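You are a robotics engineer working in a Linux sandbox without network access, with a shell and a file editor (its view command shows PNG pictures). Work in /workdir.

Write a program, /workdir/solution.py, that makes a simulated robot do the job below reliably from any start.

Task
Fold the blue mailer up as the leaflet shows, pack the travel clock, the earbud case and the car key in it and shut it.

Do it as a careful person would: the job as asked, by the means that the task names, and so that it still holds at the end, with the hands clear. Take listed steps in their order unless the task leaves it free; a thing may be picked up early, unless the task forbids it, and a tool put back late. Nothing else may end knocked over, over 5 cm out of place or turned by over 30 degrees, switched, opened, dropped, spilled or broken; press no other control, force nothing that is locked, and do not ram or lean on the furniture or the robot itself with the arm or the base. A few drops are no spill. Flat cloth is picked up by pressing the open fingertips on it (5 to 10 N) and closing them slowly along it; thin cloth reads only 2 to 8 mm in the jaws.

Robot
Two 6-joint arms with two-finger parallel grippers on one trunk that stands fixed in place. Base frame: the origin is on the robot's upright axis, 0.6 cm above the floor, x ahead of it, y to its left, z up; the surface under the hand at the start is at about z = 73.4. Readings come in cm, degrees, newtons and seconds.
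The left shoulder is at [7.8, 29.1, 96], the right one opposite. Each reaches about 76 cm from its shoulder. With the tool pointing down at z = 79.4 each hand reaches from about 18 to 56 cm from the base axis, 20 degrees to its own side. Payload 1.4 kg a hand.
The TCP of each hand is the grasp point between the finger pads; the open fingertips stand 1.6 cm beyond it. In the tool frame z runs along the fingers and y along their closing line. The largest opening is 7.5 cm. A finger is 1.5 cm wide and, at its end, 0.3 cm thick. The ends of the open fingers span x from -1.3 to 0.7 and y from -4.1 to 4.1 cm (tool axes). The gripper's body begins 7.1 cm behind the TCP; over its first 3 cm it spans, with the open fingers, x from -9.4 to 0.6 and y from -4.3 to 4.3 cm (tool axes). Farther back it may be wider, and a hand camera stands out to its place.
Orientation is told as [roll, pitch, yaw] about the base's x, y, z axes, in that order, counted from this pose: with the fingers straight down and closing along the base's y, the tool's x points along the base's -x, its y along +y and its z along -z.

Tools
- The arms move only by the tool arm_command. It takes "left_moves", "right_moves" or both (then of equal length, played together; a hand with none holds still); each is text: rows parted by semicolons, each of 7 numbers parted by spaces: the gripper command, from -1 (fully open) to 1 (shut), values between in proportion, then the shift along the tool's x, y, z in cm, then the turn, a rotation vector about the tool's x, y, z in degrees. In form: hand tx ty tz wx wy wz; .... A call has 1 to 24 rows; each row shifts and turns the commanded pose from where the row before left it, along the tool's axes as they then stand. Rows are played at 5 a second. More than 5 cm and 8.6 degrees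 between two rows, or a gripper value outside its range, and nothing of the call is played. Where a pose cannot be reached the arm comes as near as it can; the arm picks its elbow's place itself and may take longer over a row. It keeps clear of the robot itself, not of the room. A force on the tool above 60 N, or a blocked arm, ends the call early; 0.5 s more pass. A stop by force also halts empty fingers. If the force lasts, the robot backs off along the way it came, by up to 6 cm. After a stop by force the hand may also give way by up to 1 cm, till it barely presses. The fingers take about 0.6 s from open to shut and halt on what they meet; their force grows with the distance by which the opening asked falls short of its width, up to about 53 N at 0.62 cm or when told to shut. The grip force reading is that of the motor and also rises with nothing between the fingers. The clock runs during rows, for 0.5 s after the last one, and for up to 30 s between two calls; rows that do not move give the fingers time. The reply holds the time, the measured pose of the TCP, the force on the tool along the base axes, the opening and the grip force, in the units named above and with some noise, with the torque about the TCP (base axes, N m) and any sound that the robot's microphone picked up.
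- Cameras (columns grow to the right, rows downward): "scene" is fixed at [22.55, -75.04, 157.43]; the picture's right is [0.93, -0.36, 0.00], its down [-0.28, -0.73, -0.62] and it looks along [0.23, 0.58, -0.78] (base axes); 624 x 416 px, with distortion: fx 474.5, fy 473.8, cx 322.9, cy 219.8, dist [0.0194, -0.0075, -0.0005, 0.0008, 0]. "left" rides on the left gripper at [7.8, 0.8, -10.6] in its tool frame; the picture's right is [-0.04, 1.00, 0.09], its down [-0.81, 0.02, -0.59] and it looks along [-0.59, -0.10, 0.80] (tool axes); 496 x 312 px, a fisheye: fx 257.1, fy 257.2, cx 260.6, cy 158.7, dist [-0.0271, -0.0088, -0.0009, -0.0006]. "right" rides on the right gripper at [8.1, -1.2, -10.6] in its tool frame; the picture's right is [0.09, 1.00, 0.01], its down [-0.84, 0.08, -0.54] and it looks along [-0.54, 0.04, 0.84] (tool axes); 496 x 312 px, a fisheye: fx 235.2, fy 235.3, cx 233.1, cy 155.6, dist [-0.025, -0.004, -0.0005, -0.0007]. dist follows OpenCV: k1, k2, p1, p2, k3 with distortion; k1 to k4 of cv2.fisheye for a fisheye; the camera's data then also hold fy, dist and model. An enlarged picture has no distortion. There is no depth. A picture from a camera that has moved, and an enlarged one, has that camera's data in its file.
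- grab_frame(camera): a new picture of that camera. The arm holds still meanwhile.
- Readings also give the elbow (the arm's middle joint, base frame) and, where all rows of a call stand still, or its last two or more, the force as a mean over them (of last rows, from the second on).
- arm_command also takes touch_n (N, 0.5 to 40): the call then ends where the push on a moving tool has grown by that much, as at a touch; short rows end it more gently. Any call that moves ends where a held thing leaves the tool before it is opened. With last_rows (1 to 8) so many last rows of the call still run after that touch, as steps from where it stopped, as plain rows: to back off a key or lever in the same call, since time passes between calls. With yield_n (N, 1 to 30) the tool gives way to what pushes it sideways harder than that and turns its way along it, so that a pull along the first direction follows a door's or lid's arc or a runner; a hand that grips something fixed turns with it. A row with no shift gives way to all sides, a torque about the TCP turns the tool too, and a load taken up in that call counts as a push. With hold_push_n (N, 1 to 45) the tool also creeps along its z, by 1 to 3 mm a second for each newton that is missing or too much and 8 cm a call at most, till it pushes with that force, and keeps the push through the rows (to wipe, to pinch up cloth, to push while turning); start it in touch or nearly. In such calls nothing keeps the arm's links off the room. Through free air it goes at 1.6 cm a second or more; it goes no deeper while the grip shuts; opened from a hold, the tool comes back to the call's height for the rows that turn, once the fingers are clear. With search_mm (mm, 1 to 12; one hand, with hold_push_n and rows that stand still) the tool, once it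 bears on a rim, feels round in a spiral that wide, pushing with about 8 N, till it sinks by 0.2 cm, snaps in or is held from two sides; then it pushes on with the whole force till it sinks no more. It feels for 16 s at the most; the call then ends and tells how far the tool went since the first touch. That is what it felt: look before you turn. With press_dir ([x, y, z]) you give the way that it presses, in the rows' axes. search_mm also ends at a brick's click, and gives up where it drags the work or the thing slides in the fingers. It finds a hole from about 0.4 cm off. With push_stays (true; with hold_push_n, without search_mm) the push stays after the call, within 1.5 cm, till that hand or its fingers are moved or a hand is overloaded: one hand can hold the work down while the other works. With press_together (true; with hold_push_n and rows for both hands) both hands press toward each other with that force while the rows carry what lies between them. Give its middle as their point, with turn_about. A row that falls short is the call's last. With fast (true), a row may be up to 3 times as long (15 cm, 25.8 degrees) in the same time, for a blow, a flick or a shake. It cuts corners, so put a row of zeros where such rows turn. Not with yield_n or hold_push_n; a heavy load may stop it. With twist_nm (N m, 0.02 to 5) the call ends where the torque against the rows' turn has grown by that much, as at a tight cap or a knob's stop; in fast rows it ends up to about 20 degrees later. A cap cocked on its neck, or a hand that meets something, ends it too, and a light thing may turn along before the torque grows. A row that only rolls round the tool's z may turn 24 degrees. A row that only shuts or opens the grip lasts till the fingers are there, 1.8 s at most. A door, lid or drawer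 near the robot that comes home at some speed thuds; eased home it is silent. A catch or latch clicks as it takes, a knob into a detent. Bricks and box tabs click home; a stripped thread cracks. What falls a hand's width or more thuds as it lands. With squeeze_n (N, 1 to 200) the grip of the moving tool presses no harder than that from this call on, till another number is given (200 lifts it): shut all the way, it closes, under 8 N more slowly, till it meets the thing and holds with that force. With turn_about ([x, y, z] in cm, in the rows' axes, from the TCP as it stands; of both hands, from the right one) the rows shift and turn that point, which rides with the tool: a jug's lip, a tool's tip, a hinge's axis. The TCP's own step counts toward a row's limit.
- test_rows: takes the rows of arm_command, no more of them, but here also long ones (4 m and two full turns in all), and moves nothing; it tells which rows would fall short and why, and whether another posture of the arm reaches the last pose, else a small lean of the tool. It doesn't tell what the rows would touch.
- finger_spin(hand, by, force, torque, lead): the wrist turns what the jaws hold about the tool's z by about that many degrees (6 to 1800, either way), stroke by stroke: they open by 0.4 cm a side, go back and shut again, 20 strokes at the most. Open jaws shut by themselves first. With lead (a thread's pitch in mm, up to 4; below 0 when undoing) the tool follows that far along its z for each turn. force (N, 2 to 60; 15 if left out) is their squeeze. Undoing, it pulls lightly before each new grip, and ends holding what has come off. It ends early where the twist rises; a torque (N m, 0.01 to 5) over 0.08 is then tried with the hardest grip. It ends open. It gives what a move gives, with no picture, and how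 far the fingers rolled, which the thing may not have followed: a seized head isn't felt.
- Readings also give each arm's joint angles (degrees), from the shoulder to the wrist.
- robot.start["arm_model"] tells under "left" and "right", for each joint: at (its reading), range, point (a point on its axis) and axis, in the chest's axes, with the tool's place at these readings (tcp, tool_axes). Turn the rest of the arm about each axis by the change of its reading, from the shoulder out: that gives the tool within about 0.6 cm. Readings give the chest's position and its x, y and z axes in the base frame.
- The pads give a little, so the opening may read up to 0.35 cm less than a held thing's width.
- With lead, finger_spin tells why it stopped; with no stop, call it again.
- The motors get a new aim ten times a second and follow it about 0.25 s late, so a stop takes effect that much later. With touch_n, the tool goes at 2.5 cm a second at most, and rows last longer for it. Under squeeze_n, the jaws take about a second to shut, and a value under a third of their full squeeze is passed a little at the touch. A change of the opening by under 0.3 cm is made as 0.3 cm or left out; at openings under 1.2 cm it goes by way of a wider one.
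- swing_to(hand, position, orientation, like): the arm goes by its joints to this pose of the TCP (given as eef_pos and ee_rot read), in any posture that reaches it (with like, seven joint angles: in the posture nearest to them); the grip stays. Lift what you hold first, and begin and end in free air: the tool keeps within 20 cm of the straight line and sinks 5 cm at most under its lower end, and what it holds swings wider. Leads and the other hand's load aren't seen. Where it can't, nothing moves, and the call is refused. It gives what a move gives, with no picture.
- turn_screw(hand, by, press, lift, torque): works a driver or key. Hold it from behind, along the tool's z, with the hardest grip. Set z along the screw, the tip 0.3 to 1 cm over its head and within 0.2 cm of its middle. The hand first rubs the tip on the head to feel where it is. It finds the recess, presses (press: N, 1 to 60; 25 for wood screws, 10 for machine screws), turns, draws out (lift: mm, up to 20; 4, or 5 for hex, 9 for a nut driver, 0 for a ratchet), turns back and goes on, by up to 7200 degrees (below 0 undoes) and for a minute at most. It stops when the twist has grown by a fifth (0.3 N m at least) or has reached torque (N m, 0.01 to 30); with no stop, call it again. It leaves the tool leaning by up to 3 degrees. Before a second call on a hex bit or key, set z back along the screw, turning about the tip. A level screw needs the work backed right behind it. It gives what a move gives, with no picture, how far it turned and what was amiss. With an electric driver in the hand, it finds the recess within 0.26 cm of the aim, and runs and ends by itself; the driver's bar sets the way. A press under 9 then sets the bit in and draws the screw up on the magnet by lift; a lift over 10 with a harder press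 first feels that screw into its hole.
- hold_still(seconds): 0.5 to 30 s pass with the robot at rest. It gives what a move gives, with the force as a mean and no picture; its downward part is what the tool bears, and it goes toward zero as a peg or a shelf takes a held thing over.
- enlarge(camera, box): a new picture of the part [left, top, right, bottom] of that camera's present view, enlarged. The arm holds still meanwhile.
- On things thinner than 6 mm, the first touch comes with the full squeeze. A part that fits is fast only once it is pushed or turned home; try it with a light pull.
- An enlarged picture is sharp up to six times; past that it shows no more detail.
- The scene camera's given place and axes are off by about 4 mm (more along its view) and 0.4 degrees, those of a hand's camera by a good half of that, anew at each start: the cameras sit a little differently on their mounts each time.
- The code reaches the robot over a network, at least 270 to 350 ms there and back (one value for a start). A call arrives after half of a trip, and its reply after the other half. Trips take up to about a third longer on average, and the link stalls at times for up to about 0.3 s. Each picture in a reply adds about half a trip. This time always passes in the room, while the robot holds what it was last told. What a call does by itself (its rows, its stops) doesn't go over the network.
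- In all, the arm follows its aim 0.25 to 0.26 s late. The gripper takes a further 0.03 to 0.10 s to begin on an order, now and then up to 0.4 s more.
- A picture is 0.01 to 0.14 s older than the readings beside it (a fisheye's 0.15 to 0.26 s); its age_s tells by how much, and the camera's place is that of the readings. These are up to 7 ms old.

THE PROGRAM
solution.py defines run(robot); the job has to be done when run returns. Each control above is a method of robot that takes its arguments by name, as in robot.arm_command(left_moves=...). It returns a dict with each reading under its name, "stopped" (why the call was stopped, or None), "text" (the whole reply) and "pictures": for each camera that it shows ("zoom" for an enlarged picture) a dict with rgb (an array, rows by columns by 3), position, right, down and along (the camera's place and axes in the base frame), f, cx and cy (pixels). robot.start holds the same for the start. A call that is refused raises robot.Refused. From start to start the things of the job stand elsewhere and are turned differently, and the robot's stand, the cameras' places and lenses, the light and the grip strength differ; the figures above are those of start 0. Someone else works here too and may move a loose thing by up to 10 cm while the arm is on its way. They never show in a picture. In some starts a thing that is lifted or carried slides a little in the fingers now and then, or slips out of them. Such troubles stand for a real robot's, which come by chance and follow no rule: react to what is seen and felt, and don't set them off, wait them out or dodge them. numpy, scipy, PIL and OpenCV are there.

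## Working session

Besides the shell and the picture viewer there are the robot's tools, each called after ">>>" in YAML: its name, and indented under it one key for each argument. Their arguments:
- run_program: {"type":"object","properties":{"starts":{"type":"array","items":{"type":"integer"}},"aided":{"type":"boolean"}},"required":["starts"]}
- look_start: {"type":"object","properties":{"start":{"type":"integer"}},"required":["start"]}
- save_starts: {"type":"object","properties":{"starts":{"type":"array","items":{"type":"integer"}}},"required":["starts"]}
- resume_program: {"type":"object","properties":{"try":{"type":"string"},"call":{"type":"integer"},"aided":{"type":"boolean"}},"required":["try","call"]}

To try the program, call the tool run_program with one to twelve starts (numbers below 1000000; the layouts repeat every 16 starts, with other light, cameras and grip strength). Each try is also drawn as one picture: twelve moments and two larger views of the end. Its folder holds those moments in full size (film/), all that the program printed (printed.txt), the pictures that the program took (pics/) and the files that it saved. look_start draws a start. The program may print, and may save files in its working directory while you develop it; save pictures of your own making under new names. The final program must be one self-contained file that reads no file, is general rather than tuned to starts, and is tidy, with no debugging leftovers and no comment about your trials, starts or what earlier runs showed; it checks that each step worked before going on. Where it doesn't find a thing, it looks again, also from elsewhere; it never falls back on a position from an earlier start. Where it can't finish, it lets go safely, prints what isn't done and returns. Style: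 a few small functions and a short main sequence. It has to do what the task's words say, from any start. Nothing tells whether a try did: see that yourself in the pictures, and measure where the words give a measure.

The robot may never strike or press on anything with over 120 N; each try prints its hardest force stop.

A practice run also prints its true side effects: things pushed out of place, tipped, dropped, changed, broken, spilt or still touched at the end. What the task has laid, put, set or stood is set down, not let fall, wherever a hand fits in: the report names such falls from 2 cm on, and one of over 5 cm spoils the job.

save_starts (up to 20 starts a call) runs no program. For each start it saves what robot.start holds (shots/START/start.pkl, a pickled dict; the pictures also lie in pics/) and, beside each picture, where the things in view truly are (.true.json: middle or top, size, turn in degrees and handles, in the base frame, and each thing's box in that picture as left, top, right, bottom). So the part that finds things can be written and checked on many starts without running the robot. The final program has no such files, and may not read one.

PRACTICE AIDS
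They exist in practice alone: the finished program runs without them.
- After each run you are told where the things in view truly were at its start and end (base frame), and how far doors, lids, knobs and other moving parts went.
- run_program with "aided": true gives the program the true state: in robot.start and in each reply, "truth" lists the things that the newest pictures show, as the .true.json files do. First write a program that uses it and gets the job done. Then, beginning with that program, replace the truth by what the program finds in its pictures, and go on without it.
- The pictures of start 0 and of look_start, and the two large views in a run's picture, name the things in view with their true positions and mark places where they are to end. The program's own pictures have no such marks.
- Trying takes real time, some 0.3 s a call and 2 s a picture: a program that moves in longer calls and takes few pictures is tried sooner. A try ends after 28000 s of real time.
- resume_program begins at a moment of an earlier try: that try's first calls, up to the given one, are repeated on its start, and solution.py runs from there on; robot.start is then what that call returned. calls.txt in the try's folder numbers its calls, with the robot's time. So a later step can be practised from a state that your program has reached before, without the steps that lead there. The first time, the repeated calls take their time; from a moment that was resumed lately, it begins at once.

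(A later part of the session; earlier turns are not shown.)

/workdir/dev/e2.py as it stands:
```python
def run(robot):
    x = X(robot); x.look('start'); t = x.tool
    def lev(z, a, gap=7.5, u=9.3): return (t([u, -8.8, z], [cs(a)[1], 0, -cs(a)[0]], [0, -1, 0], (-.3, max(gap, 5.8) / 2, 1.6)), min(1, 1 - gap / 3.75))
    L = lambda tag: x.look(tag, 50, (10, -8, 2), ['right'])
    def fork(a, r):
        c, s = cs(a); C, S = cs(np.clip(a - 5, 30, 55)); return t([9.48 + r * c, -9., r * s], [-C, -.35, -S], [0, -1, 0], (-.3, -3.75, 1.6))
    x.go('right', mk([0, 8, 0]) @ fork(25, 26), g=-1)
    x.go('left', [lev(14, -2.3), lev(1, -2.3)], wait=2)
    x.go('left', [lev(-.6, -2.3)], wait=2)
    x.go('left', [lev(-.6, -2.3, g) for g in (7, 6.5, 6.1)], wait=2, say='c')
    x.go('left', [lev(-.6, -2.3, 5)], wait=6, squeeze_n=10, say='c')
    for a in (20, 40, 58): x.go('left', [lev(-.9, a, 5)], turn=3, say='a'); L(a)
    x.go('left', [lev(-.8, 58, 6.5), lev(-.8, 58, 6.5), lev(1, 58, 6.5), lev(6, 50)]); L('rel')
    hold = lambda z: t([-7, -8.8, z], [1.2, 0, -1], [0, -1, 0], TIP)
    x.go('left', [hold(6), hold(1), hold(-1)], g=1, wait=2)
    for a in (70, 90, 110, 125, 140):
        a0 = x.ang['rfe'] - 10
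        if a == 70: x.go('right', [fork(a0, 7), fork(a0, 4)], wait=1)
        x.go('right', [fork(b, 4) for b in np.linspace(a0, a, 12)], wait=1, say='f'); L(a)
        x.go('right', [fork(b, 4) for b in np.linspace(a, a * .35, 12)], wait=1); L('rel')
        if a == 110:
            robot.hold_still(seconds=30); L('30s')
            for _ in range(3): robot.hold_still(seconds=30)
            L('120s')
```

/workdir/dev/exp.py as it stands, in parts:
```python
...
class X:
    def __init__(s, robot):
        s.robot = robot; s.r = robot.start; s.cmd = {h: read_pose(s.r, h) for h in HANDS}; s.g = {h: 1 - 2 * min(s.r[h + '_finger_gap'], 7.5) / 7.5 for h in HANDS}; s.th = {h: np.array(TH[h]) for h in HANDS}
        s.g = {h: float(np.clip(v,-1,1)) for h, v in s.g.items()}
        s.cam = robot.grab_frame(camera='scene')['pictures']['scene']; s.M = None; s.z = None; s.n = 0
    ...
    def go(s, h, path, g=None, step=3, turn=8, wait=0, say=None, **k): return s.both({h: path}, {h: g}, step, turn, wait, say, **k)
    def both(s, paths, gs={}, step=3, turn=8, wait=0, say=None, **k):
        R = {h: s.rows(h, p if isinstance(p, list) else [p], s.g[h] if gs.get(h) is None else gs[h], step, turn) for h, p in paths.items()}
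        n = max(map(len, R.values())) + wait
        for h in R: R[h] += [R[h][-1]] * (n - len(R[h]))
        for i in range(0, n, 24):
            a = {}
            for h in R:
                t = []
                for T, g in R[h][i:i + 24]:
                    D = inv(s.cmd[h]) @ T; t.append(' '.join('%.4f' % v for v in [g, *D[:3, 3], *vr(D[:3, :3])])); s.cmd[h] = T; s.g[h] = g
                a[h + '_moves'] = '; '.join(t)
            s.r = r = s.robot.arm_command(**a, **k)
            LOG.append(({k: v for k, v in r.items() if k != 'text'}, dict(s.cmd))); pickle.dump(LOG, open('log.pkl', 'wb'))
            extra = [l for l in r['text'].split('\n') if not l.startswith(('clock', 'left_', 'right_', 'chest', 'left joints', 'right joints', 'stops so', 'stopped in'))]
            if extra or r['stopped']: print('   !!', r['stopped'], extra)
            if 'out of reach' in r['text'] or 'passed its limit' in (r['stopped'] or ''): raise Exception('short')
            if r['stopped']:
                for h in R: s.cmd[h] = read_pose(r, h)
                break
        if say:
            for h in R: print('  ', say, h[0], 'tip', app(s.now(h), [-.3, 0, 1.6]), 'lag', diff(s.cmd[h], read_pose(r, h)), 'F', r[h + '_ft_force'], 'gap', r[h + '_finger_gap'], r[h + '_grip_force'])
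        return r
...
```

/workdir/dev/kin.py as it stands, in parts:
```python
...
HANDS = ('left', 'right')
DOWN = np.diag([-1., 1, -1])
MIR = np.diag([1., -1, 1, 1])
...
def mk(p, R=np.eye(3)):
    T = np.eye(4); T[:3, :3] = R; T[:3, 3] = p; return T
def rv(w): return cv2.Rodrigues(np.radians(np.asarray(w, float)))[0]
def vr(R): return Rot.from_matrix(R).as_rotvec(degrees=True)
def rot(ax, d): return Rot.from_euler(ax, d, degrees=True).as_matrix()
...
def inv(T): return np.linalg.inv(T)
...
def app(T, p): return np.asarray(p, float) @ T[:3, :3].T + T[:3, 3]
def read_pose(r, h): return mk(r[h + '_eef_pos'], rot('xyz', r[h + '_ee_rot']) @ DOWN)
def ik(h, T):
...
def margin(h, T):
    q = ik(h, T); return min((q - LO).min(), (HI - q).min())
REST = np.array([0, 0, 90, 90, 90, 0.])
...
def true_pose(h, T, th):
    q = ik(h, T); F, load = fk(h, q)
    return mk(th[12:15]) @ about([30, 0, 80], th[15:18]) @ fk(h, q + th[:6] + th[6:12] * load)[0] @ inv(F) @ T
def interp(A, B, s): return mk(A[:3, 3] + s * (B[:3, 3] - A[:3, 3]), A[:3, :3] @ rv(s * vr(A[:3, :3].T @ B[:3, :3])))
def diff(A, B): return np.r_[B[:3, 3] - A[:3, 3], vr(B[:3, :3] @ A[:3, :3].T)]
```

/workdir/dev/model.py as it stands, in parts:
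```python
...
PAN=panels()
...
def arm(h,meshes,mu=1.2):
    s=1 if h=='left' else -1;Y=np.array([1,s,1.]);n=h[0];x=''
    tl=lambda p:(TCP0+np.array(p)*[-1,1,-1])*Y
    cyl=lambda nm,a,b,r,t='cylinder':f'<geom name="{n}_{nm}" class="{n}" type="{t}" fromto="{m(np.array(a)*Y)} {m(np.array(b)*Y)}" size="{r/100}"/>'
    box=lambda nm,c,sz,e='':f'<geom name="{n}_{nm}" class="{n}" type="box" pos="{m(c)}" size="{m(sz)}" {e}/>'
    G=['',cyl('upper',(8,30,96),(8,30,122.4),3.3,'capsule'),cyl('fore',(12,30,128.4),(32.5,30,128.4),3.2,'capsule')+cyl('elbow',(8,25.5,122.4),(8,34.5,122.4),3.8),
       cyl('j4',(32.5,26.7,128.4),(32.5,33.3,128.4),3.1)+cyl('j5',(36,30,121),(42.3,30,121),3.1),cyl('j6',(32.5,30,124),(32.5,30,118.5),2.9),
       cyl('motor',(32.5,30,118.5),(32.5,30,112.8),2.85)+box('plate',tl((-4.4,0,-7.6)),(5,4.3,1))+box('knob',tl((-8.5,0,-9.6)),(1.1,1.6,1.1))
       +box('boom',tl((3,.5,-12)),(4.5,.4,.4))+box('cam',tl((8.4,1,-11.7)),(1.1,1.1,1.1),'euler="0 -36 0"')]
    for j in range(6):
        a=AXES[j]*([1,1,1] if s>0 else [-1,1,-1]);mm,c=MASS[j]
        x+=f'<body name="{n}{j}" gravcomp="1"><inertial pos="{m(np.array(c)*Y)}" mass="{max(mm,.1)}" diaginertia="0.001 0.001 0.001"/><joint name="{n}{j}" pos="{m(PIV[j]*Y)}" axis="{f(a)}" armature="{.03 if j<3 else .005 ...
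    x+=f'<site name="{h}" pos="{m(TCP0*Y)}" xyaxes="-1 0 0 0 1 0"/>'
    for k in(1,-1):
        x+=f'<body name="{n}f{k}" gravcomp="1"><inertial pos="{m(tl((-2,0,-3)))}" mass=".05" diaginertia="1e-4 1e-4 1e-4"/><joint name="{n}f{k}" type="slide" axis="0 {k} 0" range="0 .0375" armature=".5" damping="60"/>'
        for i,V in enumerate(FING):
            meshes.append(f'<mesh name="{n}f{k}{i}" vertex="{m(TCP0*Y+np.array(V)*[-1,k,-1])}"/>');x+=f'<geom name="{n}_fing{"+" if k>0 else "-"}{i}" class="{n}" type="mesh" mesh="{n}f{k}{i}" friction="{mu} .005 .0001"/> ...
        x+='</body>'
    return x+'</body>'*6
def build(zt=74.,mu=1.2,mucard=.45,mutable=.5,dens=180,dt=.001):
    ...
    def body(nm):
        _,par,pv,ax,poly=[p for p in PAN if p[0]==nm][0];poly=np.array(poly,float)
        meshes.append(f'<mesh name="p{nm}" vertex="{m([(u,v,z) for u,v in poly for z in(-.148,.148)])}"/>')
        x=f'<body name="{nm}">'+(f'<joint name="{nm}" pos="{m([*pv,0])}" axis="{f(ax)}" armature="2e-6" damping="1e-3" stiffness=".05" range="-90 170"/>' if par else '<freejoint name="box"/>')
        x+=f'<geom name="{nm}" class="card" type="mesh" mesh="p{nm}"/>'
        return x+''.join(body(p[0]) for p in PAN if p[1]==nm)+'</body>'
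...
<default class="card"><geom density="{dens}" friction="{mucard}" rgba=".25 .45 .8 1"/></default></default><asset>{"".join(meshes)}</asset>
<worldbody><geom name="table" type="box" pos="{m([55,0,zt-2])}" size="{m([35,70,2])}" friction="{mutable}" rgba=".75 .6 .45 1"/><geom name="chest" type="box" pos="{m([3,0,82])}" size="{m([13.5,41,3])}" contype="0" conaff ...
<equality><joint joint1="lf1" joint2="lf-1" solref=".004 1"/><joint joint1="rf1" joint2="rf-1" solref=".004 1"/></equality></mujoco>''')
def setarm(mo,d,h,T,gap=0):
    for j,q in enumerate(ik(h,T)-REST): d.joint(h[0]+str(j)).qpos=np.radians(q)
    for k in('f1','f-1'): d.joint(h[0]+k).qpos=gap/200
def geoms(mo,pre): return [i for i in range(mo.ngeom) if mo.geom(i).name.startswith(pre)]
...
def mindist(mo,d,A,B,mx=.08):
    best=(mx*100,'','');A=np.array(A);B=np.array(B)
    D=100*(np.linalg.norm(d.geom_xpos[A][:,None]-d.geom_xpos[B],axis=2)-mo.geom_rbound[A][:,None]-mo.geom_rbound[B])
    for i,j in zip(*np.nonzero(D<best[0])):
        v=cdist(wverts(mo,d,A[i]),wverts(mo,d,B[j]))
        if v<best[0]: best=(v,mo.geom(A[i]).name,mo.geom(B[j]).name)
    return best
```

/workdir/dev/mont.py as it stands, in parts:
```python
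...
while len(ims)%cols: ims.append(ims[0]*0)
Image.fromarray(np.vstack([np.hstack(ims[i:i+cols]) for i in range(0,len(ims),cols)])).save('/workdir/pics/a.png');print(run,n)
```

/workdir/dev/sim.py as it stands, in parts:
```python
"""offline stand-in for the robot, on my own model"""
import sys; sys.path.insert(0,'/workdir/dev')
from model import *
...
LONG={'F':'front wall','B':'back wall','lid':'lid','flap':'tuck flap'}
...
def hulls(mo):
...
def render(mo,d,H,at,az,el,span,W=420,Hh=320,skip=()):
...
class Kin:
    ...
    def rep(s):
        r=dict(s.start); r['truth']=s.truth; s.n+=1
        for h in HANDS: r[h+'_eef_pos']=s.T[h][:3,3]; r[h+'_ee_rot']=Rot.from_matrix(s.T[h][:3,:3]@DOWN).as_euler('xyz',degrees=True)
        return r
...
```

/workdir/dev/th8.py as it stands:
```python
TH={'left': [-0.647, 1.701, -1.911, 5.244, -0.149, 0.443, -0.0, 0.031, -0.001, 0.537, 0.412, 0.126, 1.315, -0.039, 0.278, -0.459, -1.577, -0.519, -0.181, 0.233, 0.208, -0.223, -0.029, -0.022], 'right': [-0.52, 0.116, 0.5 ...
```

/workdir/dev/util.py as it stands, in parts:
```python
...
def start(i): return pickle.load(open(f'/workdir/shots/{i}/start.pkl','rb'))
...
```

>>> run_program:
  starts: [8]
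  aided: true

```text
start 8: the program ran to its end; ended at 203 s after 59 calls; force stops 0; side effects: lp box front is still touched; picture: runs/017_start8/film.png
truly, at the start (base frame, cm): blue mailer middle [40.1, 9.6, 73.5], turned -112.0 degrees; travel clock middle [52.6, 41.3, 74.2], turned -87.0 degrees; blue mailer inside top [40.5, 9.4, 73.7], turned -112.0 degrees; earbud case middle [25.8, 42.6, 74.5], turned -94.0 degrees; car key middle [44.0, -30.2, 74.2], turned -148.0 degrees; blue mailer left front ear middle [36.5, 24.2, 73.5], turned to -0.0 degrees (shut 90.0, open 0.0); blue mailer left wall top middle [46.4, 24.8, 73.5], turned to 0.0 degrees (shut 90.0, open 0.0); blue mailer left inner wall middle [47.7, 28.0, 73.5], turned to 0.0 degrees (shut 90.0, open 0.0); blue mailer left outer wall middle [45.1, 21.6, 73.5], turned to -0.0 degrees (shut 90.0, open 0.0); blue mailer front wall middle [31.8, 13.0, 73.5], turned to 0.0 degrees (shut 90.0, open 0.0); blue mailer left back ear middle [53.0, 17.4, 73.5], turned to 0.0 degrees (shut 90.0, open 0.0); blue mailer right inner wall middle [32.6, -8.9, 73.5], turned to 0.0 degrees (shut 90.0, open 0.0); blue mailer right front ear middle [27.3, 1.7, 73.5], turned to -0.0 degrees (shut 90.0, open 0.0); blue mailer back wall middle [48.5, 6.1, 73.5], turned to -0.0 degrees (shut 90.0, open 0.0); blue mailer right wall top middle [33.9, -5.7, 73.5], turned to 0.0 degrees (shut 90.0, open 0.0); blue mailer right outer wall middle [35.2, -2.5, 73.5], turned to -0.0 degrees (shut 90.0, open 0.0)
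truly, at the end (base frame, cm): blue mailer middle [39.8, 8.4, 73.5], turned -110.0 degrees; travel clock middle [52.6, 41.3, 74.2], turned -87.0 degrees; blue mailer inside top [40.1, 8.3, 73.7], turned -110.0 degrees; earbud case middle [25.8, 42.6, 74.5], turned -94.0 degrees; car key middle [44.0, -30.2, 74.2], turned -148.0 degrees; blue mailer left front ear middle [35.5, 22.9, 73.5], turned to 0.0 degrees (shut 90.0, open 0.0); blue mailer right front ear middle [27.3, 0.1, 73.7], turned to 5.1 degrees (shut 90.0, open 0.0); blue mailer front wall middle [31.3, 11.5, 73.5], turned to -0.0 degrees (shut 90.0, open 0.0); blue mailer left outer wall middle [44.2, 20.7, 73.5], turned to 0.0 degrees (shut 90.0, open 0.0); blue mailer right outer wall middle [35.3, -3.8, 73.5], turned to 0.0 degrees (shut 90.0, open 0.0); blue mailer left wall top middle [45.4, 23.9, 73.5], turned to -0.0 degrees (shut 90.0, open 0.0); blue mailer right wall top middle [34.1, -7.0, 73.5], turned to -0.1 degrees (shut 90.0, open 0.0); blue mailer left inner wall middle [46.6, 27.2, 73.5], turned to 0.0 degrees (shut 90.0, open 0.0); blue mailer right inner wall middle [33.0, -10.3, 73.5], turned to 0.1 degrees (shut 90.0, open 0.0); blue mailer left back ear middle [52.3, 16.8, 73.5], turned to 0.0 degrees (shut 90.0, open 0.0); blue mailer right back ear middle [44.0, -6.0, 73.5], turned to 0.0 degrees (shut 90.0, open 0.0)
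truly, parts that move: blue mailer left front ear turns from 90 (shut) to 0 (open) degrees: -0 at the start, -0 to 0.1 on the way, 0 at the end; blue mailer left wall top turns from 90 (shut) to 0 (open) degrees: 0 at the start, 0 to 0 on the way, -0 at the end; blue mailer left inner wall turns from 90 (shut) to 0 (open) degrees: 0 at the start, 0 to 0 on the way, 0 at the end; blue mailer left outer wall turns from 90 (shut) to 0 (open) degrees: -0 at the start, -0 to -0 on the way, 0 at the end; blue mailer front wall turns from 90 (shut) to 0 (open) degrees: 0 at the start, 0 to 0 on the way, -0 at the end; blue mailer left back ear turns from 90 (shut) to 0 (open) degrees: 0 at the start, 0 to 0 on the way, 0 at the end; blue mailer right inner wall turns from 90 (shut) to 0 (open) degrees: 0 at the start, 0 to 0.2 on the way, 0.1 at the end; blue mailer right front ear turns from 90 (shut) to 0 (open) degrees: -0 at the start, -0 to 5.9 on the way, 5.1 at the end
LOOK start [40.14  9.58] 73.5 -112.4 tilt 0 
   c l tip [12.48 -8.92 -0.14] lag [-0.15 -0.08  0.57  0.17  0.26 -0.  ] F [0.2, -3.3, 13.8] gap 6.21 7.1
   c l tip [12.45 -8.91 -0.1 ] lag [-0.18 -0.19  0.61 -0.11  0.39 -0.02] F [0.7, -2.8, 12.3] gap 6.21 7.2
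   a l tip [12.26 -8.88  0.96] lag [-0.13 -0.16  0.84 -0.5   0.88  0.  ] F [0.0, 1.2, 10.7] gap 5.02 0.0
LOOK 20 [40.16  9.58] 73.5 -112.4 tilt 0 rfe=6
   a l tip [11.72 -8.82  1.69] lag [-0.09 -0.15  0.7  -0.64  1.09  0.53] F [0.9, 2.8, 8.3] gap 5.02 0.0
LOOK 40 [40.16  9.58] 73.5 -112.4 tilt 0 rfe=6
   a l tip [10.96 -8.8   2.24] lag [-0.06 -0.1   0.66 -0.5   0.51  0.27] F [-2.9, -0.7, 2.3] gap 5.02 0.0
LOOK 58 [40.16  9.58] 73.5 -112.4 tilt 0 rfe=6
LOOK rel [40.18  9.66] 73.5 -112.7 tilt 0 rfe=6
   f r tip [ 7.71 -8.97  6.13] lag [ 0.05  0.05  0.2   0.48 -0.25  0.08] F [-1.1, -0.9, 1.0] gap 7.49 0.0
LOOK 70 [39.76  8.47] 73.5 -109.9 tilt 0 rfe=5
LOOK rel [39.76  8.47] 73.5 -109.9 tilt 0 rfe=5
   f r tip [ 6.26 -9.08  6.25] lag [-0.01  0.16  0.09  0.51 -0.11  0.29] F [-0.9, -0.7, 0.9] gap 7.49 0.1
LOOK 90 [39.76  8.47] 73.5 -109.9 tilt 0 rfe=5
LOOK rel [39.76  8.47] 73.5 -109.9 tilt 0 rfe=5
   f r tip [ 5.08 -9.09  6.1 ] lag [-0.09 -0.01  0.17  0.72  0.22  0.16] F [-1.7, -1.6, 0.7] gap 7.49 0.0
LOOK 110 [39.76  8.47] 73.5 -109.9 tilt 0 rfe=5
LOOK rel [39.76  8.47] 73.5 -109.9 tilt 0 rfe=5
LOOK 30s [39.76  8.47] 73.5 -109.9 tilt 0 rfe=5
LOOK 120s [39.76  8.47] 73.5 -109.9 tilt 0 rfe=5
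   f r tip [ 4.14 -9.11  5.54] lag [-0.1   0.01  0.11  0.13  0.36  0.35] F [-1.1, -1.4, 0.8] gap 7.49 0.1
LOOK 125 [39.76  8.44] 73.5 -110.0 tilt 0 rfe=5
LOOK rel [39.76  8.45] 73.5 -110.0 tilt 0 rfe=5
   f r tip [ 3.48 -9.14  4.74] lag [-0.16 -0.09  0.01  0.37  0.26  0.21] F [-0.1, -2.0, 1.6] gap 7.49 0.1
LOOK 140 [39.76  8.44] 73.5 -110.0 tilt 0 rfe=5
LOOK rel [39.76  8.45] 73.5 -110.0 tilt 0 rfe=5
```

```bash
cd /workdir && python3 - <<'E'
s=open('dev/e2.py').read()
i=s.index("    x.go('left', [lev(-.6, -2.3, g)");j=s.index("    hold =")
s=s[:i]+"""    x.go('left', [lev(-.6, -2.3, g) for g in (7, 6.5, 5.6)], wait=4, say='c')
    for a in (15, 25, 35): x.go('left', [lev(-.9, a, 5.6)], turn=3, say='a'); L(a)
    x.go('left', [lev(-.8, 35, 6.5), lev(-.8, 35, 6.5), lev(1, 35, 6.5), lev(6, 35)]); L('rel')
    if x.ang['rfe'] < 10: return
"""+s[j:]
s=s.replace('u=9.3','u=9.').replace("a0 = x.ang['rfe'] - 10","a0 = x.ang['rfe'] - 8")
open('dev/e2.py','w').write(s)
E
cat dev/kin.py dev/th8.py dev/exp.py dev/e2.py > solution.py
```

```text
(no output)
```

>>> run_program:
  starts: [8]
  aided: true

```text
start 8: the program ran to its end; ended at 198 s after 58 calls; force stops 0; side effects: lp box front is still touched; picture: runs/018_start8/film.png
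truly, at the start (base frame, cm): blue mailer middle [40.1, 9.6, 73.5], turned -112.0 degrees; travel clock middle [52.6, 41.3, 74.2], turned -87.0 degrees; blue mailer inside top [40.5, 9.4, 73.7], turned -112.0 degrees; earbud case middle [25.8, 42.6, 74.5], turned -94.0 degrees; car key middle [44.0, -30.2, 74.2], turned -148.0 degrees; blue mailer left front ear middle [36.5, 24.2, 73.5], turned to -0.0 degrees (shut 90.0, open 0.0); blue mailer left wall top middle [46.4, 24.8, 73.5], turned to 0.0 degrees (shut 90.0, open 0.0); blue mailer left inner wall middle [47.7, 28.0, 73.5], turned to 0.0 degrees (shut 90.0, open 0.0); blue mailer left outer wall middle [45.1, 21.6, 73.5], turned to -0.0 degrees (shut 90.0, open 0.0); blue mailer front wall middle [31.8, 13.0, 73.5], turned to 0.0 degrees (shut 90.0, open 0.0); blue mailer left back ear middle [53.0, 17.4, 73.5], turned to 0.0 degrees (shut 90.0, open 0.0); blue mailer right inner wall middle [32.6, -8.9, 73.5], turned to 0.0 degrees (shut 90.0, open 0.0); blue mailer right front ear middle [27.3, 1.7, 73.5], turned to -0.0 degrees (shut 90.0, open 0.0); blue mailer back wall middle [48.5, 6.1, 73.5], turned to -0.0 degrees (shut 90.0, open 0.0); blue mailer right wall top middle [33.9, -5.7, 73.5], turned to 0.0 degrees (shut 90.0, open 0.0); blue mailer right outer wall middle [35.2, -2.5, 73.5], turned to -0.0 degrees (shut 90.0, open 0.0)
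truly, at the end (base frame, cm): blue mailer middle [39.8, 9.3, 73.5], turned -111.0 degrees; travel clock middle [52.6, 41.3, 74.2], turned -87.0 degrees; blue mailer inside top [40.2, 9.2, 73.7], turned -111.0 degrees; earbud case middle [25.8, 42.6, 74.5], turned -94.0 degrees; car key middle [44.0, -30.2, 74.2], turned -148.0 degrees; blue mailer left front ear middle [35.8, 23.8, 73.5], turned to 0.6 degrees (shut 90.0, open 0.0); blue mailer right front ear middle [27.9, 3.1, 76.1], turned to 76.5 degrees (shut 90.0, open 0.0); blue mailer front wall middle [31.4, 12.5, 73.5], turned to -0.0 degrees (shut 90.0, open 0.0); blue mailer left outer wall middle [44.5, 21.5, 73.5], turned to 0.6 degrees (shut 90.0, open 0.0); blue mailer right outer wall middle [35.2, -2.8, 73.5], turned to -0.0 degrees (shut 90.0, open 0.0); blue mailer left wall top middle [45.7, 24.7, 73.6], turned to -0.0 degrees (shut 90.0, open 0.0); blue mailer right wall top middle [34.0, -6.1, 73.5], turned to 0.0 degrees (shut 90.0, open 0.0); blue mailer right inner wall middle [32.8, -9.3, 73.5], turned to -0.0 degrees (shut 90.0, open 0.0); blue mailer left inner wall middle [46.9, 28.0, 73.6], turned to -0.0 degrees (shut 90.0, open 0.0); blue mailer left back ear middle [52.5, 17.5, 73.5], turned to 0.5 degrees (shut 90.0, open 0.0); blue mailer right back ear middle [43.9, -5.2, 73.5], turned to 0.0 degrees (shut 90.0, open 0.0)
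truly, parts that move: blue mailer left front ear turns from 90 (shut) to 0 (open) degrees: -0 at the start, -0 to 0.6 on the way, 0.6 at the end; blue mailer left wall top turns from 90 (shut) to 0 (open) degrees: 0 at the start, 0 to 0 on the way, -0 at the end; blue mailer left inner wall turns from 90 (shut) to 0 (open) degrees: 0 at the start, 0 to 0 on the way, -0 at the end; blue mailer left outer wall turns from 90 (shut) to 0 (open) degrees: -0 at the start, -0 to 0.6 on the way, 0.6 at the end; blue mailer front wall turns from 90 (shut) to 0 (open) degrees: 0 at the start, 0 to 0 on the way, -0 at the end; blue mailer left back ear turns from 90 (shut) to 0 (open) degrees: 0 at the start, 0 to 0.6 on the way, 0.5 at the end; blue mailer right inner wall turns from 90 (shut) to 0 (open) degrees: 0 at the start, 0 to 0 on the way, -0 at the end; blue mailer right front ear turns from 90 (shut) to 0 (open) degrees: -0 at the start, -0 to 139 on the way, 76.5 at the end
LOOK start [40.14  9.58] 73.5 -112.4 tilt 0 
   c l tip [12.32 -9.   -0.09] lag [-0.32 -0.3   0.63 -0.78  0.69  0.14] F [0.7, -4.3, 15.5] gap 5.92 15.1
   a l tip [12.22 -9.    0.81] lag [-0.31 -0.29  0.93 -0.6   1.02 -0.29] F [2.4, -0.6, 17.7] gap 5.86 11.2
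LOOK 15 [40.08  9.46] 73.5 -112.3 tilt 0 rfe=21
   a l tip [11.96 -9.05  1.28] lag [-0.33 -0.18  0.92 -0.88  1.05 -0.44] F [2.6, 2.7, 18.6] gap 5.76 6.5
LOOK 25 [40.08  9.5 ] 73.5 -112.1 tilt 0 rfe=32
   a l tip [11.68 -9.    1.7 ] lag [-0.27 -0.17  0.88 -0.98  1.59 -0.15] F [3.1, 4.1, 14.6] gap 5.7 1.5
LOOK 35 [39.96  9.62] 73.5 -111.1 tilt 0 rfe=44
LOOK rel [39.94  9.64] 73.5 -111.2 tilt 0 rfe=18
   f r tip [ 8.09 -9.15  5.81] lag [-0.25 -0.24 -0.08 -0.61  0.18  0.41] F [-0.7, -2.2, -0.4] gap 7.49 0.1
LOOK 70 [39.9  9.4] 73.6 -110.9 tilt 1 rfe=69
LOOK rel [39.8  9.4] 73.5 -110.9 tilt 0 rfe=35
   f r tip [ 6.8  -9.13  6.18] lag [-0.26 -0.32  0.04 -0.37  0.05  0.23] F [-1.2, -2.1, -1.4] gap 7.49 0.1
LOOK 90 [39.86  9.41] 73.6 -110.6 tilt 0 rfe=86
LOOK rel [39.8   9.32] 73.5 -110.9 tilt 0 rfe=45
   f r tip [ 5.32 -9.13  6.06] lag [-0.21 -0.22  0.15  0.16  0.52  0.26] F [-1.7, -1.4, 2.0] gap 7.49 0.1
LOOK 110 [39.82  9.32] 73.5 -110.9 tilt 0 rfe=107
LOOK rel [39.8   9.32] 73.5 -110.9 tilt 0 rfe=57
LOOK 30s [39.8   9.32] 73.5 -110.9 tilt 0 rfe=57
LOOK 120s [39.8   9.32] 73.5 -110.9 tilt 0 rfe=57
   f r tip [ 4.25 -9.07  5.65] lag [-0.1  -0.11  0.22  0.03  0.48  0.3 ] F [-0.6, -1.6, 1.4] gap 7.49 0.2
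LOOK 125 [39.8   9.32] 73.5 -110.9 tilt 0 rfe=124
LOOK rel [39.8  9.3] 73.5 -110.9 tilt 0 rfe=67
   f r tip [ 3.45 -9.11  4.95] lag [-0.13 -0.07  0.22  0.4   0.04  0.23] F [-0.1, -2.2, 2.0] gap 7.49 0.1
LOOK 140 [39.8  9.3] 73.5 -110.9 tilt 0 rfe=139
LOOK rel [39.8  9.3] 73.5 -110.9 tilt 0 rfe=76
```

```bash
cd /workdir && python3 - <<'E'
s=open('dev/model.py').read()
s=s.replace('''armature="2e-6" damping="1e-3" stiffness=".05" range="-90 170"/>\'''','''armature="2e-5" damping="1e-3" stiffness="{kk*WID[nm[1:] if nm[0] in "lr" and nm!="lid" else nm]}" range="{lo} 178"/>\'''')
s=s.replace("def build(zt=74.,mu=1.2,mucard=.45,mutable=.5,dens=180,dt=.001):","WID={'F':19,'B':19,'lid':17.5,'flap':16.5,'fe':5.8,'be':5.8,'o':12,'t':11.3,'i':11.3,'w':10.5}\ndef build(zt=74.,mu=1.5,mucard=.4,mutable=.4,dens=160,dt=.002,kk=.0047,lo=-10):")
s=s.replace('''rgba=".2 .2 .2 1"/>{w}''','''rgba=".2 .2 .2 1"/><geom name="chestl" type="cylinder" pos=".06 .3 .91" size=".05 .08" contype="0" conaffinity="0" rgba=".2 .2 .2 1"/><geom name="chestr" type="cylinder" pos=".06 -.3 .91" size=".05 .08" contype="0" conaffinity="0" rgba=".2 .2 .2 1"/>{w}''')
s=s.replace('''poly=np.array(poly,float)
''','''poly=np.array(poly,float)
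        if nm[1:]=='i': poly[1:3,0]*=22.85/22.93
''')
s=s.replace("<equality>",'<contact><exclude body1="base" body2="lfe"/></contact><equality>'.replace('<contact><exclude body1="base" body2="lfe"/></contact>',''))
open('dev/model.py','w').write(s)
E
cat > dev/phys.py <<'E'
"""physics stand-in on my own model"""
from sim import *
import copy
KP=np.array([80,80,80,10,10,10.])
class Phys:
    class Refused(Exception): pass
    def __init__(s,xy=(38,-5),yaw=0,ang={},ratio=.6,zt=73.35,**k):
        s.mo=mo=build(zt,**k); s.d=d=mujoco.MjData(mo); s.H=hulls(mo); s.ratio=ratio; s.zt=zt
        s.start=start(8); s.T={h:read_pose(s.start,h) for h in HANDS}; s.g={h:-1 for h in HANDS}; s.sq={h:53 for h in HANDS}
        d.joint('box').qpos=[xy[0]/100,xy[1]/100,(zt+.15)/100,np.cos(np.radians(yaw/2)),0,0,np.sin(np.radians(yaw/2))]
        s.hq=np.array([mo.joint(n).qposadr[0] for n in LONG]); s.aq={h:np.array([mo.joint(h[0]+str(j)).qposadr[0] for j in range(6)]) for h in HANDS}
        for n,a in ang.items(): d.joint(n).qpos=np.radians(a); mo.qpos_spring[mo.joint(n).qposadr]=np.radians(a)
        for h in HANDS:
            setarm(mo,d,h,s.T[h],7.5); mo.qpos_spring[s.aq[h]]=d.qpos[s.aq[h]]
            for j in range(6): mo.jnt_stiffness[mo.joint(h[0]+str(j)).id]=KP[j]
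        s.fq={h:[mo.joint(h[0]+k).qposadr[0] for k in('f1','f-1')] for h in HANDS}
        s.L=geoms(mo,'l_'); s.R=geoms(mo,'r_'); s.C=geoms(mo,'chest'); s.names=[mo.geom(i).name for i in range(mo.ngeom)]; s.n=0; s.seen={}; s.frames=[]; s.lock=set(); s.step(.2)
    def step(s,t,q1={}):
        mo,d=s.mo,s.d; n=max(1,round(t/.01)); q0={h:mo.qpos_spring[s.aq[h]].copy() for h in q1}
        for i in range(n):
            for h in q1: mo.qpos_spring[s.aq[h]]=q0[h]+(np.radians(q1[h]-REST)-q0[h])*(i+1)/n
            for h in HANDS: d.qfrc_applied[s.fq[h]]=np.clip(85*(3.75*(1-s.g[h])-100*d.qpos[s.fq[h]].sum())*.6,-s.sq[h],s.sq[h])
            mo.qpos_spring[s.hq]=np.maximum(mo.qpos_spring[s.hq],s.ratio*d.qpos[s.hq]-.122)
            mujoco.mj_step(mo,d,round(.01/mo.opt.timestep))
        for k in 'lr':
            a=[np.degrees(d.joint(k+c).qpos[0]) for c in 'oti']
            if k not in s.lock and a[0]>84 and sum(a)>265:
                s.lock.add(k); print('  [click]',k)
                for c in 'oti': mo.qpos_spring[mo.joint(k+c).qposadr]=np.pi/2; mo.jnt_stiffness[mo.joint(k+c).id]=2
        f=np.zeros(6)
        for i,c in enumerate(d.contact):
            a,b=sorted([s.names[c.geom1],s.names[c.geom2]],key=lambda n:n[1:2]!='_')
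            if a[1:2]=='_':
                mujoco.mj_contactForce(mo,d,i,f)
                if f[0]>.02: s.seen[a+':'+b]=max(s.seen.get(a+':'+b,0),f[0])
        for v in (mindist(mo,d,s.L,s.R,.015),mindist(mo,d,s.L[3:]+s.R[3:],s.C,.015)):
            if v[1]: k='NEAR '+v[1]+':'+v[2]; s.seen[k]=min(s.seen.get(k,9),v[0])
        s.frames.append((s.n,d.qpos.copy()))
    def pose(s): b=s.d.body('base'); return mk(b.xpos*100,b.xmat.reshape(3,3))
    def angles(s): return dict(zip(LONG,np.degrees(s.d.qpos[s.hq])))
    def rep(s):
        r=dict(s.start); r['text']=''; s.n+=1; M=s.pose()
        r['truth']=[dict(name='blue mailer',centre=M[:3,3].round(2),yaw=np.degrees(np.arctan2(M[1,0],M[0,0])),tilt=round(np.degrees(np.arccos(min(1,M[2,2])))),foot_top_z=[s.zt,s.zt+.3])]
        r['truth']+=[dict(name='blue mailer '+LONG[n],now=a,pivot=app(M,[*[p[2] for p in PAN if p[0]==n][0],0])) for n,a in s.angles().items()]
        for h in HANDS:
            t=s.d.site(h); r[h+'_eef_pos']=t.xpos*100; r[h+'_ee_rot']=Rot.from_matrix(t.xmat.reshape(3,3)@DOWN).as_euler('xyz',degrees=True); r[h+'_finger_gap']=round(100*s.d.qpos[s.fq[h]].sum(),2)
            r[h+'_ft_force']=''; r[h+'_grip_force']=round(-s.d.qfrc_applied[s.fq[h][0]],1)
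        return r
    def arm_command(s,squeeze_n=None,**k):
        R={h:[np.array(r.split(),float) for r in k[h+'_moves'].split(';')] for h in HANDS if h+'_moves' in k}
        for i in range(max(map(len,R.values()))):
            for h in R:
                v=R[h][i]; s.T[h]=s.T[h]@mk(v[1:4],rv(v[4:])); s.g[h]=v[0]
                if squeeze_n: s.sq[h]=min(53,squeeze_n)
            s.step(.2,{h:ik(h,s.T[h]) for h in R})
        s.step(.4); return s.rep()
    def grab_frame(s,**k):
        if s.seen: print('    [f%d]'%len(s.frames),' '.join('%s=%.1f'%kv for kv in s.seen.items())); s.seen={}
        return s.rep()
    enlarge=grab_frame
    def hold_still(s,**k): return s.rep()
    def film(s,idx,views=((200,25),),span=50,cols=4,W=380,Hh=290,at=(0,0,8),out='/workdir/pics/a.png',skip=('upper','elbow','fore','chest','chestl','chestr')):
        d=mujoco.MjData(s.mo); ims=[]
        for i in idx:
            d.qpos[:]=s.frames[min(i,len(s.frames)-1)][1]; mujoco.mj_kinematics(s.mo,d)
            for az,el in views:
                im=render(s.mo,d,s.H,d.body('base').xpos*100+at,az,el,span,W,Hh,skip); cv2.putText(im,str(i),(3,14),0,.5,(0,0,0)); ims.append(im)
        while len(ims)%cols: ims.append(ims[0]*0)
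        Image.fromarray(np.vstack([np.hstack(ims[i:i+cols]) for i in range(0,len(ims),cols)])).save(out)
E
cat > dev/h2.py <<'E'
np.set_printoptions(suppress=True, linewidth=200, precision=2)
PIVOTS={'back wall':(0,5.9),'front wall':(0,-5.9),'left outer wall':(-9.83,0),'right outer wall':(9.83,0)}
SHORT={'front wall':'F','back wall':'B','lid':'lid','tuck flap':'flap'}
for n in('left','right'): SHORT.update({n+' front ear':n[0]+'fe',n+' back ear':n[0]+'be',n+' outer wall':n[0]+'o',n+' wall top':n[0]+'t',n+' inner wall':n[0]+'i',n+' lid wing':n[0]+'w'})
FLIP = np.diag([-1., 1, 1, 1])
def cs(a): return np.array([np.cos(np.radians(a)), np.sin(np.radians(a))])
def key(p, lean=(0, 0), head=-90, gap=0, finger=0, tip=(-.3, 1.6), held=None):
    R = rv([-lean[1], lean[0], 0]) @ rot('z', head + 180) @ DOWN
    return mk(p, R) @ mk([-tip[0], -finger * (gap if held is None else held) / 2, -tip[1]]), gap
class X:
    def __init__(s, robot, th=None):
        s.robot = robot; s.r = robot.start if 'left_eef_pos' in robot.start else robot.hold_still(seconds=.5)
        s.cmd = {h: read_pose(s.r, h) for h in HANDS}; s.gap = {h: float(np.clip(s.r[h + '_finger_gap'], 0, 7.5)) for h in HANDS}
        s.th = {h: np.array(TH[h]) * (not hasattr(robot, 'frames') or not isinstance(robot.frames, list)) for h in HANDS}
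        s.cam = robot.grab_frame(camera='scene')['pictures']['scene']; s.M = None; s.z = 73.5; s.flip = False; s.ang = {}
    def look(s, tag='', size=110, at=(0, 2, 4), cams=()):
        T = {}
        if s.M is None: rs = [s.robot.grab_frame(camera='scene')]
        else:
            c = s.cam; d = app(s.M, np.array(at) * [-1 if s.flip else 1, 1, 1]) - c['position']; x = c['cx'] + c['f'] * (d @ c['right']) / (d @ c['along']); y = c['cy'] + c['f'] * (d @ c['down']) / (d @ c['along'])
            rs = [s.robot.enlarge(camera='scene', box=[x - size, y - size / 1.5, x + size, y + size / 1.5])]
        rs += [s.robot.grab_frame(camera=s.hand(c)) for c in cams]
        for r in rs:
            for t in r['truth']: T[t['name']] = t
        if 'blue mailer' in T:
            m = T['blue mailer']; A = [(0, 0)]; B = [m['centre'][:2]]; yaw = m['yaw']
            for n, p in PIVOTS.items():
                if 'blue mailer ' + n in T: A.append(p); B.append(T['blue mailer ' + n]['pivot'][:2])
            A = np.array(A) @ [1, 1j]; B = np.array(B) @ [1, 1j]
            r = np.sum((B - B.mean()) * np.conj(A - A.mean())) + 40 * np.exp(1j * np.radians(yaw)); r /= abs(r); c = B.mean() - r * A.mean()
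            s.M = mk([c.real, c.imag, s.z], rot('z', np.degrees(np.angle(r))))
            print('LOOK', tag, s.M[:2, 3], m['centre'][2], '%.1f' % np.degrees(np.angle(r)), 'tilt', m['tilt'], end=' ')
        else: print('LOOK', tag, end=' ')
        s.T = T; ang = {SHORT[n[12:]]: t['now'] for n, t in T.items() if 'now' in t}
        ch = {k: v for k, v in sorted(ang.items()) if abs(v - s.ang.get(k, 0)) > .9}; s.ang.update(ch)
        print(' '.join('%s=%.0f' % kv for kv in ch.items()))
    def hand(s, c): return HANDS[(c[0] == 'r') != s.flip]
    def tocmd(s, h, W):
        C = W
        for _ in range(3): C = C @ inv(true_pose(h, C, s.th[h])) @ W
        return C
    def now(s, c):
        h = s.hand(c); T = inv(s.M) @ true_pose(h, read_pose(s.r, h), s.th[h]); return FLIP @ T @ MIR if s.flip else T
    def rows(s, h, path, step, turn, M):
        A, g0 = s.cmd[h], s.gap[h]; out = []
        for B, g in path:
            B = s.tocmd(h, M @ (FLIP @ B @ MIR if s.flip else B)); e = diff(A, B); n = max(1, int(np.ceil(max(np.linalg.norm(e[:3]) / step, np.linalg.norm(e[3:]) / turn))))
            out += [(interp(A, B, (k + 1) / n), g0 + (g - g0) * (k + 1) / n) for k in range(n)]; A, g0 = B, g
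        m = min((margin(h, T), i, ik(h, T).round().tolist()) for i, (T, _) in enumerate(out))
        if m[0] < 3: print('   margin', h, '%.1f' % m[0], m[1:], len(out))
        if m[0] < 0: raise Exception('unreachable')
        return out
    def go(s, l=None, r=None, step=3, turn=8, wait=0, say=None, M=None, **k):
        P = {s.hand(c): p for c, p in (('l', l), ('r', r)) if p is not None}
        R = {h: s.rows(h, p if isinstance(p, list) else [p], step, turn, s.M if M is None else M) for h, p in P.items()}
        n = max(map(len, R.values())) + wait
        for h in R: R[h] += [R[h][-1]] * (n - len(R[h]))
        for i in range(0, n, 24):
            a = {}
            for h in R:
                t = []
                for T, g in R[h][i:i + 24]:
                    D = inv(s.cmd[h]) @ T; t.append(' '.join('%.4f' % v for v in [np.clip(1 - g / 3.75, -1, 1), *D[:3, 3], *vr(D[:3, :3])])); s.cmd[h] = T; s.gap[h] = g
                a[h + '_moves'] = '; '.join(t)
            s.r = r = s.robot.arm_command(**a, **k)
            extra = [l for l in r['text'].split('\n') if l and not l.startswith(('clock', 'left_', 'right_', 'chest', 'left joints', 'right joints', 'stops so', 'stopped in'))]
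            if extra or r['stopped']: print('   !!', r['stopped'], extra)
            if 'out of reach' in r['text'] or 'passed its limit' in (r['stopped'] or ''): raise Exception('short')
            if r['stopped']:
                for h in R: s.cmd[h] = read_pose(r, h)
                break
        if say:
            for c in 'lr':
                h = s.hand(c)
                if h in R: print('  ', say, c, 'tip', app(s.now(c), [-.3, 0, 1.6]), 'lag', diff(s.cmd[h], read_pose(r, h)).round(1), 'F', r[h + '_ft_force'], 'gap', r[h + '_finger_gap'], r[h + '_grip_force'])
        return r
    def park(s, hands='lr'):
        s.go(**{c: key([24 if c == 'r' else -24, 0, 18], gap=s.gap[s.hand(c)]) for c in hands}, M=mk([32, 0, s.z], rot('z', -90)), step=4.5)
E
cat > dev/ops.py <<'E'
def drag(x, c, goal, at=(0, 0), head=-90, lean=(0, 0)):
    k = lambda z: key([*at, z], lean, head, 7.5)
    x.go(**{c: [k(14), k(1), k(-.4)]}, wait=1)
    x.go(**{c: [(inv(x.M) @ interp(x.M, goal, s) @ k(-.4)[0], 7.5) for s in np.linspace(0, 1, 7)[1:]]}, step=1, turn=4, wait=1, say='drag')
    x.M = goal; x.go(**{c: [k(2), k(14)]})
def lever(x, c, hinge, out, length, head, top=45):
    """hinge: point on crease; out: direction angle of the flap"""
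    d = cs(out); f = 1 if cs(head - 90) @ d < 0 else -1
    k = lambda z, a, gap: key([*(hinge - .45 * d), z], -a * d, head, gap, f)
    x.go(**{c: [k(10, -2.3, 7.5), k(1, -2.3, 7.5)]}, wait=1)
    x.go(**{c: [k(-.6, -2.3, 7.5)] * 3 + [k(-.6, -2.3, g) for g in np.linspace(7.5, length, 4)[1:]]}, wait=3, say='close')
    x.go(**{c: k(-.9, top, length - .4)}, turn=3, say='lever'); x.look('lever')
    x.go(**{c: [k(-.8, top, length + 1)] * 3 + [k(1, top, length + 1), k(7, top / 2, length + 1)]}); x.look('rel')
def hold(x, c, p, lean, head):
    x.go(**{c: [key([*p, z], lean, head) for z in (9, 1, -1.2)]}, wait=1)
def back_wall(x, top=163):
    lever(x, 'l', np.array([0, 23.67]), 90, 5.76, 180)
    hold(x, 'r', (0, -4.5), (0, -52), 180)
    k = lambda v, z, a: key([0, v, z], (0, a), 180)
    x.go(l=[k(33, 7, 40), k(31, .7, 58), k(27.5, .7, 58)], step=1.5); x.look('under')
    x.go(l=[k(26.3, 3, 68), k(24, 5.5, 80), k(14, 5.5, 80)], step=1, turn=4); x.look('slid')
    arc = lambda a: k(*([5.9, 0] + 5.3 * cs(a) + .4 * cs(a - 90)), np.interp(a, [45, 140], [80, 15]))
    x.go(l=[arc(a) for a in range(50, 91, 5)]); x.look(90)
    x.go(l=[arc(a) for a in range(95, 136, 5)]); x.look(135)
    x.go(r=[key([0, -4.5, 1], (0, -52), 180), key([0, -20, 2], (0, -52), 180)]); x.look('away')
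    x.go(l=[arc(a) for a in np.linspace(135, top, 7)], wait=1, say='top'); x.look(top)
    x.go(l=[arc(a) for a in np.linspace(top, 75, 18)] + [k(14, 8, 45)]); x.look('B')
E
cat > dev/t.py <<'E'
import sys,time; sys.path.insert(0,'/workdir/dev')
from phys import *
for n in('th8','h2','ops'): exec(compile(open('/workdir/dev/%s.py'%n).read(),n,'exec'))
def trial(fn,**k):
    p=Phys(**k); x=X(p); x.look('start'); x.park()
    try: fn(x)
    except Exception as e:
        import traceback; print([(f.filename,f.lineno) for f in traceback.extract_tb(e.__traceback__)][1:4],repr(e))
    p.grab_frame(); return p
E
cd dev && time python3 - <<'E'
from t import *
p=trial(back_wall)
n=len(p.frames);p.film(np.linspace(30,n,12).astype(int),views=((0,10),),span=75,at=(0,8,10))
E
```

```text
LOOK start [38. -5.] 73.5 -0.0 tilt 0 
   close l tip [ 0.03 26.51  0.03] lag [0.  0.4 0.7 0.3 0.1 0. ] F  gap 5.75 -0.7
   lever l tip [ 0.15 25.22  2.22] lag [ 0.1  0.1  1.2  0.5  0.7 -1.1] F  gap 5.34 -1.1
    [f42] l_fing-0:lid=6.6 l_fing+0:table=1.5 l_fing-0:flap=2.5
LOOK lever [38.06 -5.32] 73.5 -0.3 tilt 0 
    [f50] l_fing-0:lid=3.6
LOOK rel [38.05 -5.31] 73.5 -0.3 tilt 0 
    [f80] r_fing-0:base=9.6
LOOK under [38.38 -4.6 ] 73.5 0.1 tilt 0 
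    [f98] r_fing-0:base=4.7 l_j5:table=2.6
LOOK slid [38.39 -4.59] 73.5 0.2 tilt 0 
    [f109] r_fing-0:base=4.5
LOOK 90 [38.4  -4.59] 73.5 0.2 tilt 0 
    [f119] r_fing-0:base=4.4
LOOK 135 [38.4  -4.59] 73.5 0.2 tilt 0 
LOOK away [38.41 -4.59] 73.5 0.2 tilt 0 
   top l tip [-0.19  1.15  1.96] lag [-0.2  0.2  0.   0.1  0.5 -0.2] F  gap 0.0 0.0
LOOK 163 [38.41 -4.59] 73.5 0.2 tilt 0 
LOOK B [38.41 -4.59] 73.5 0.2 tilt 0 
real	0m4.746s
user	0m4.687s
sys	0m0.145s
```

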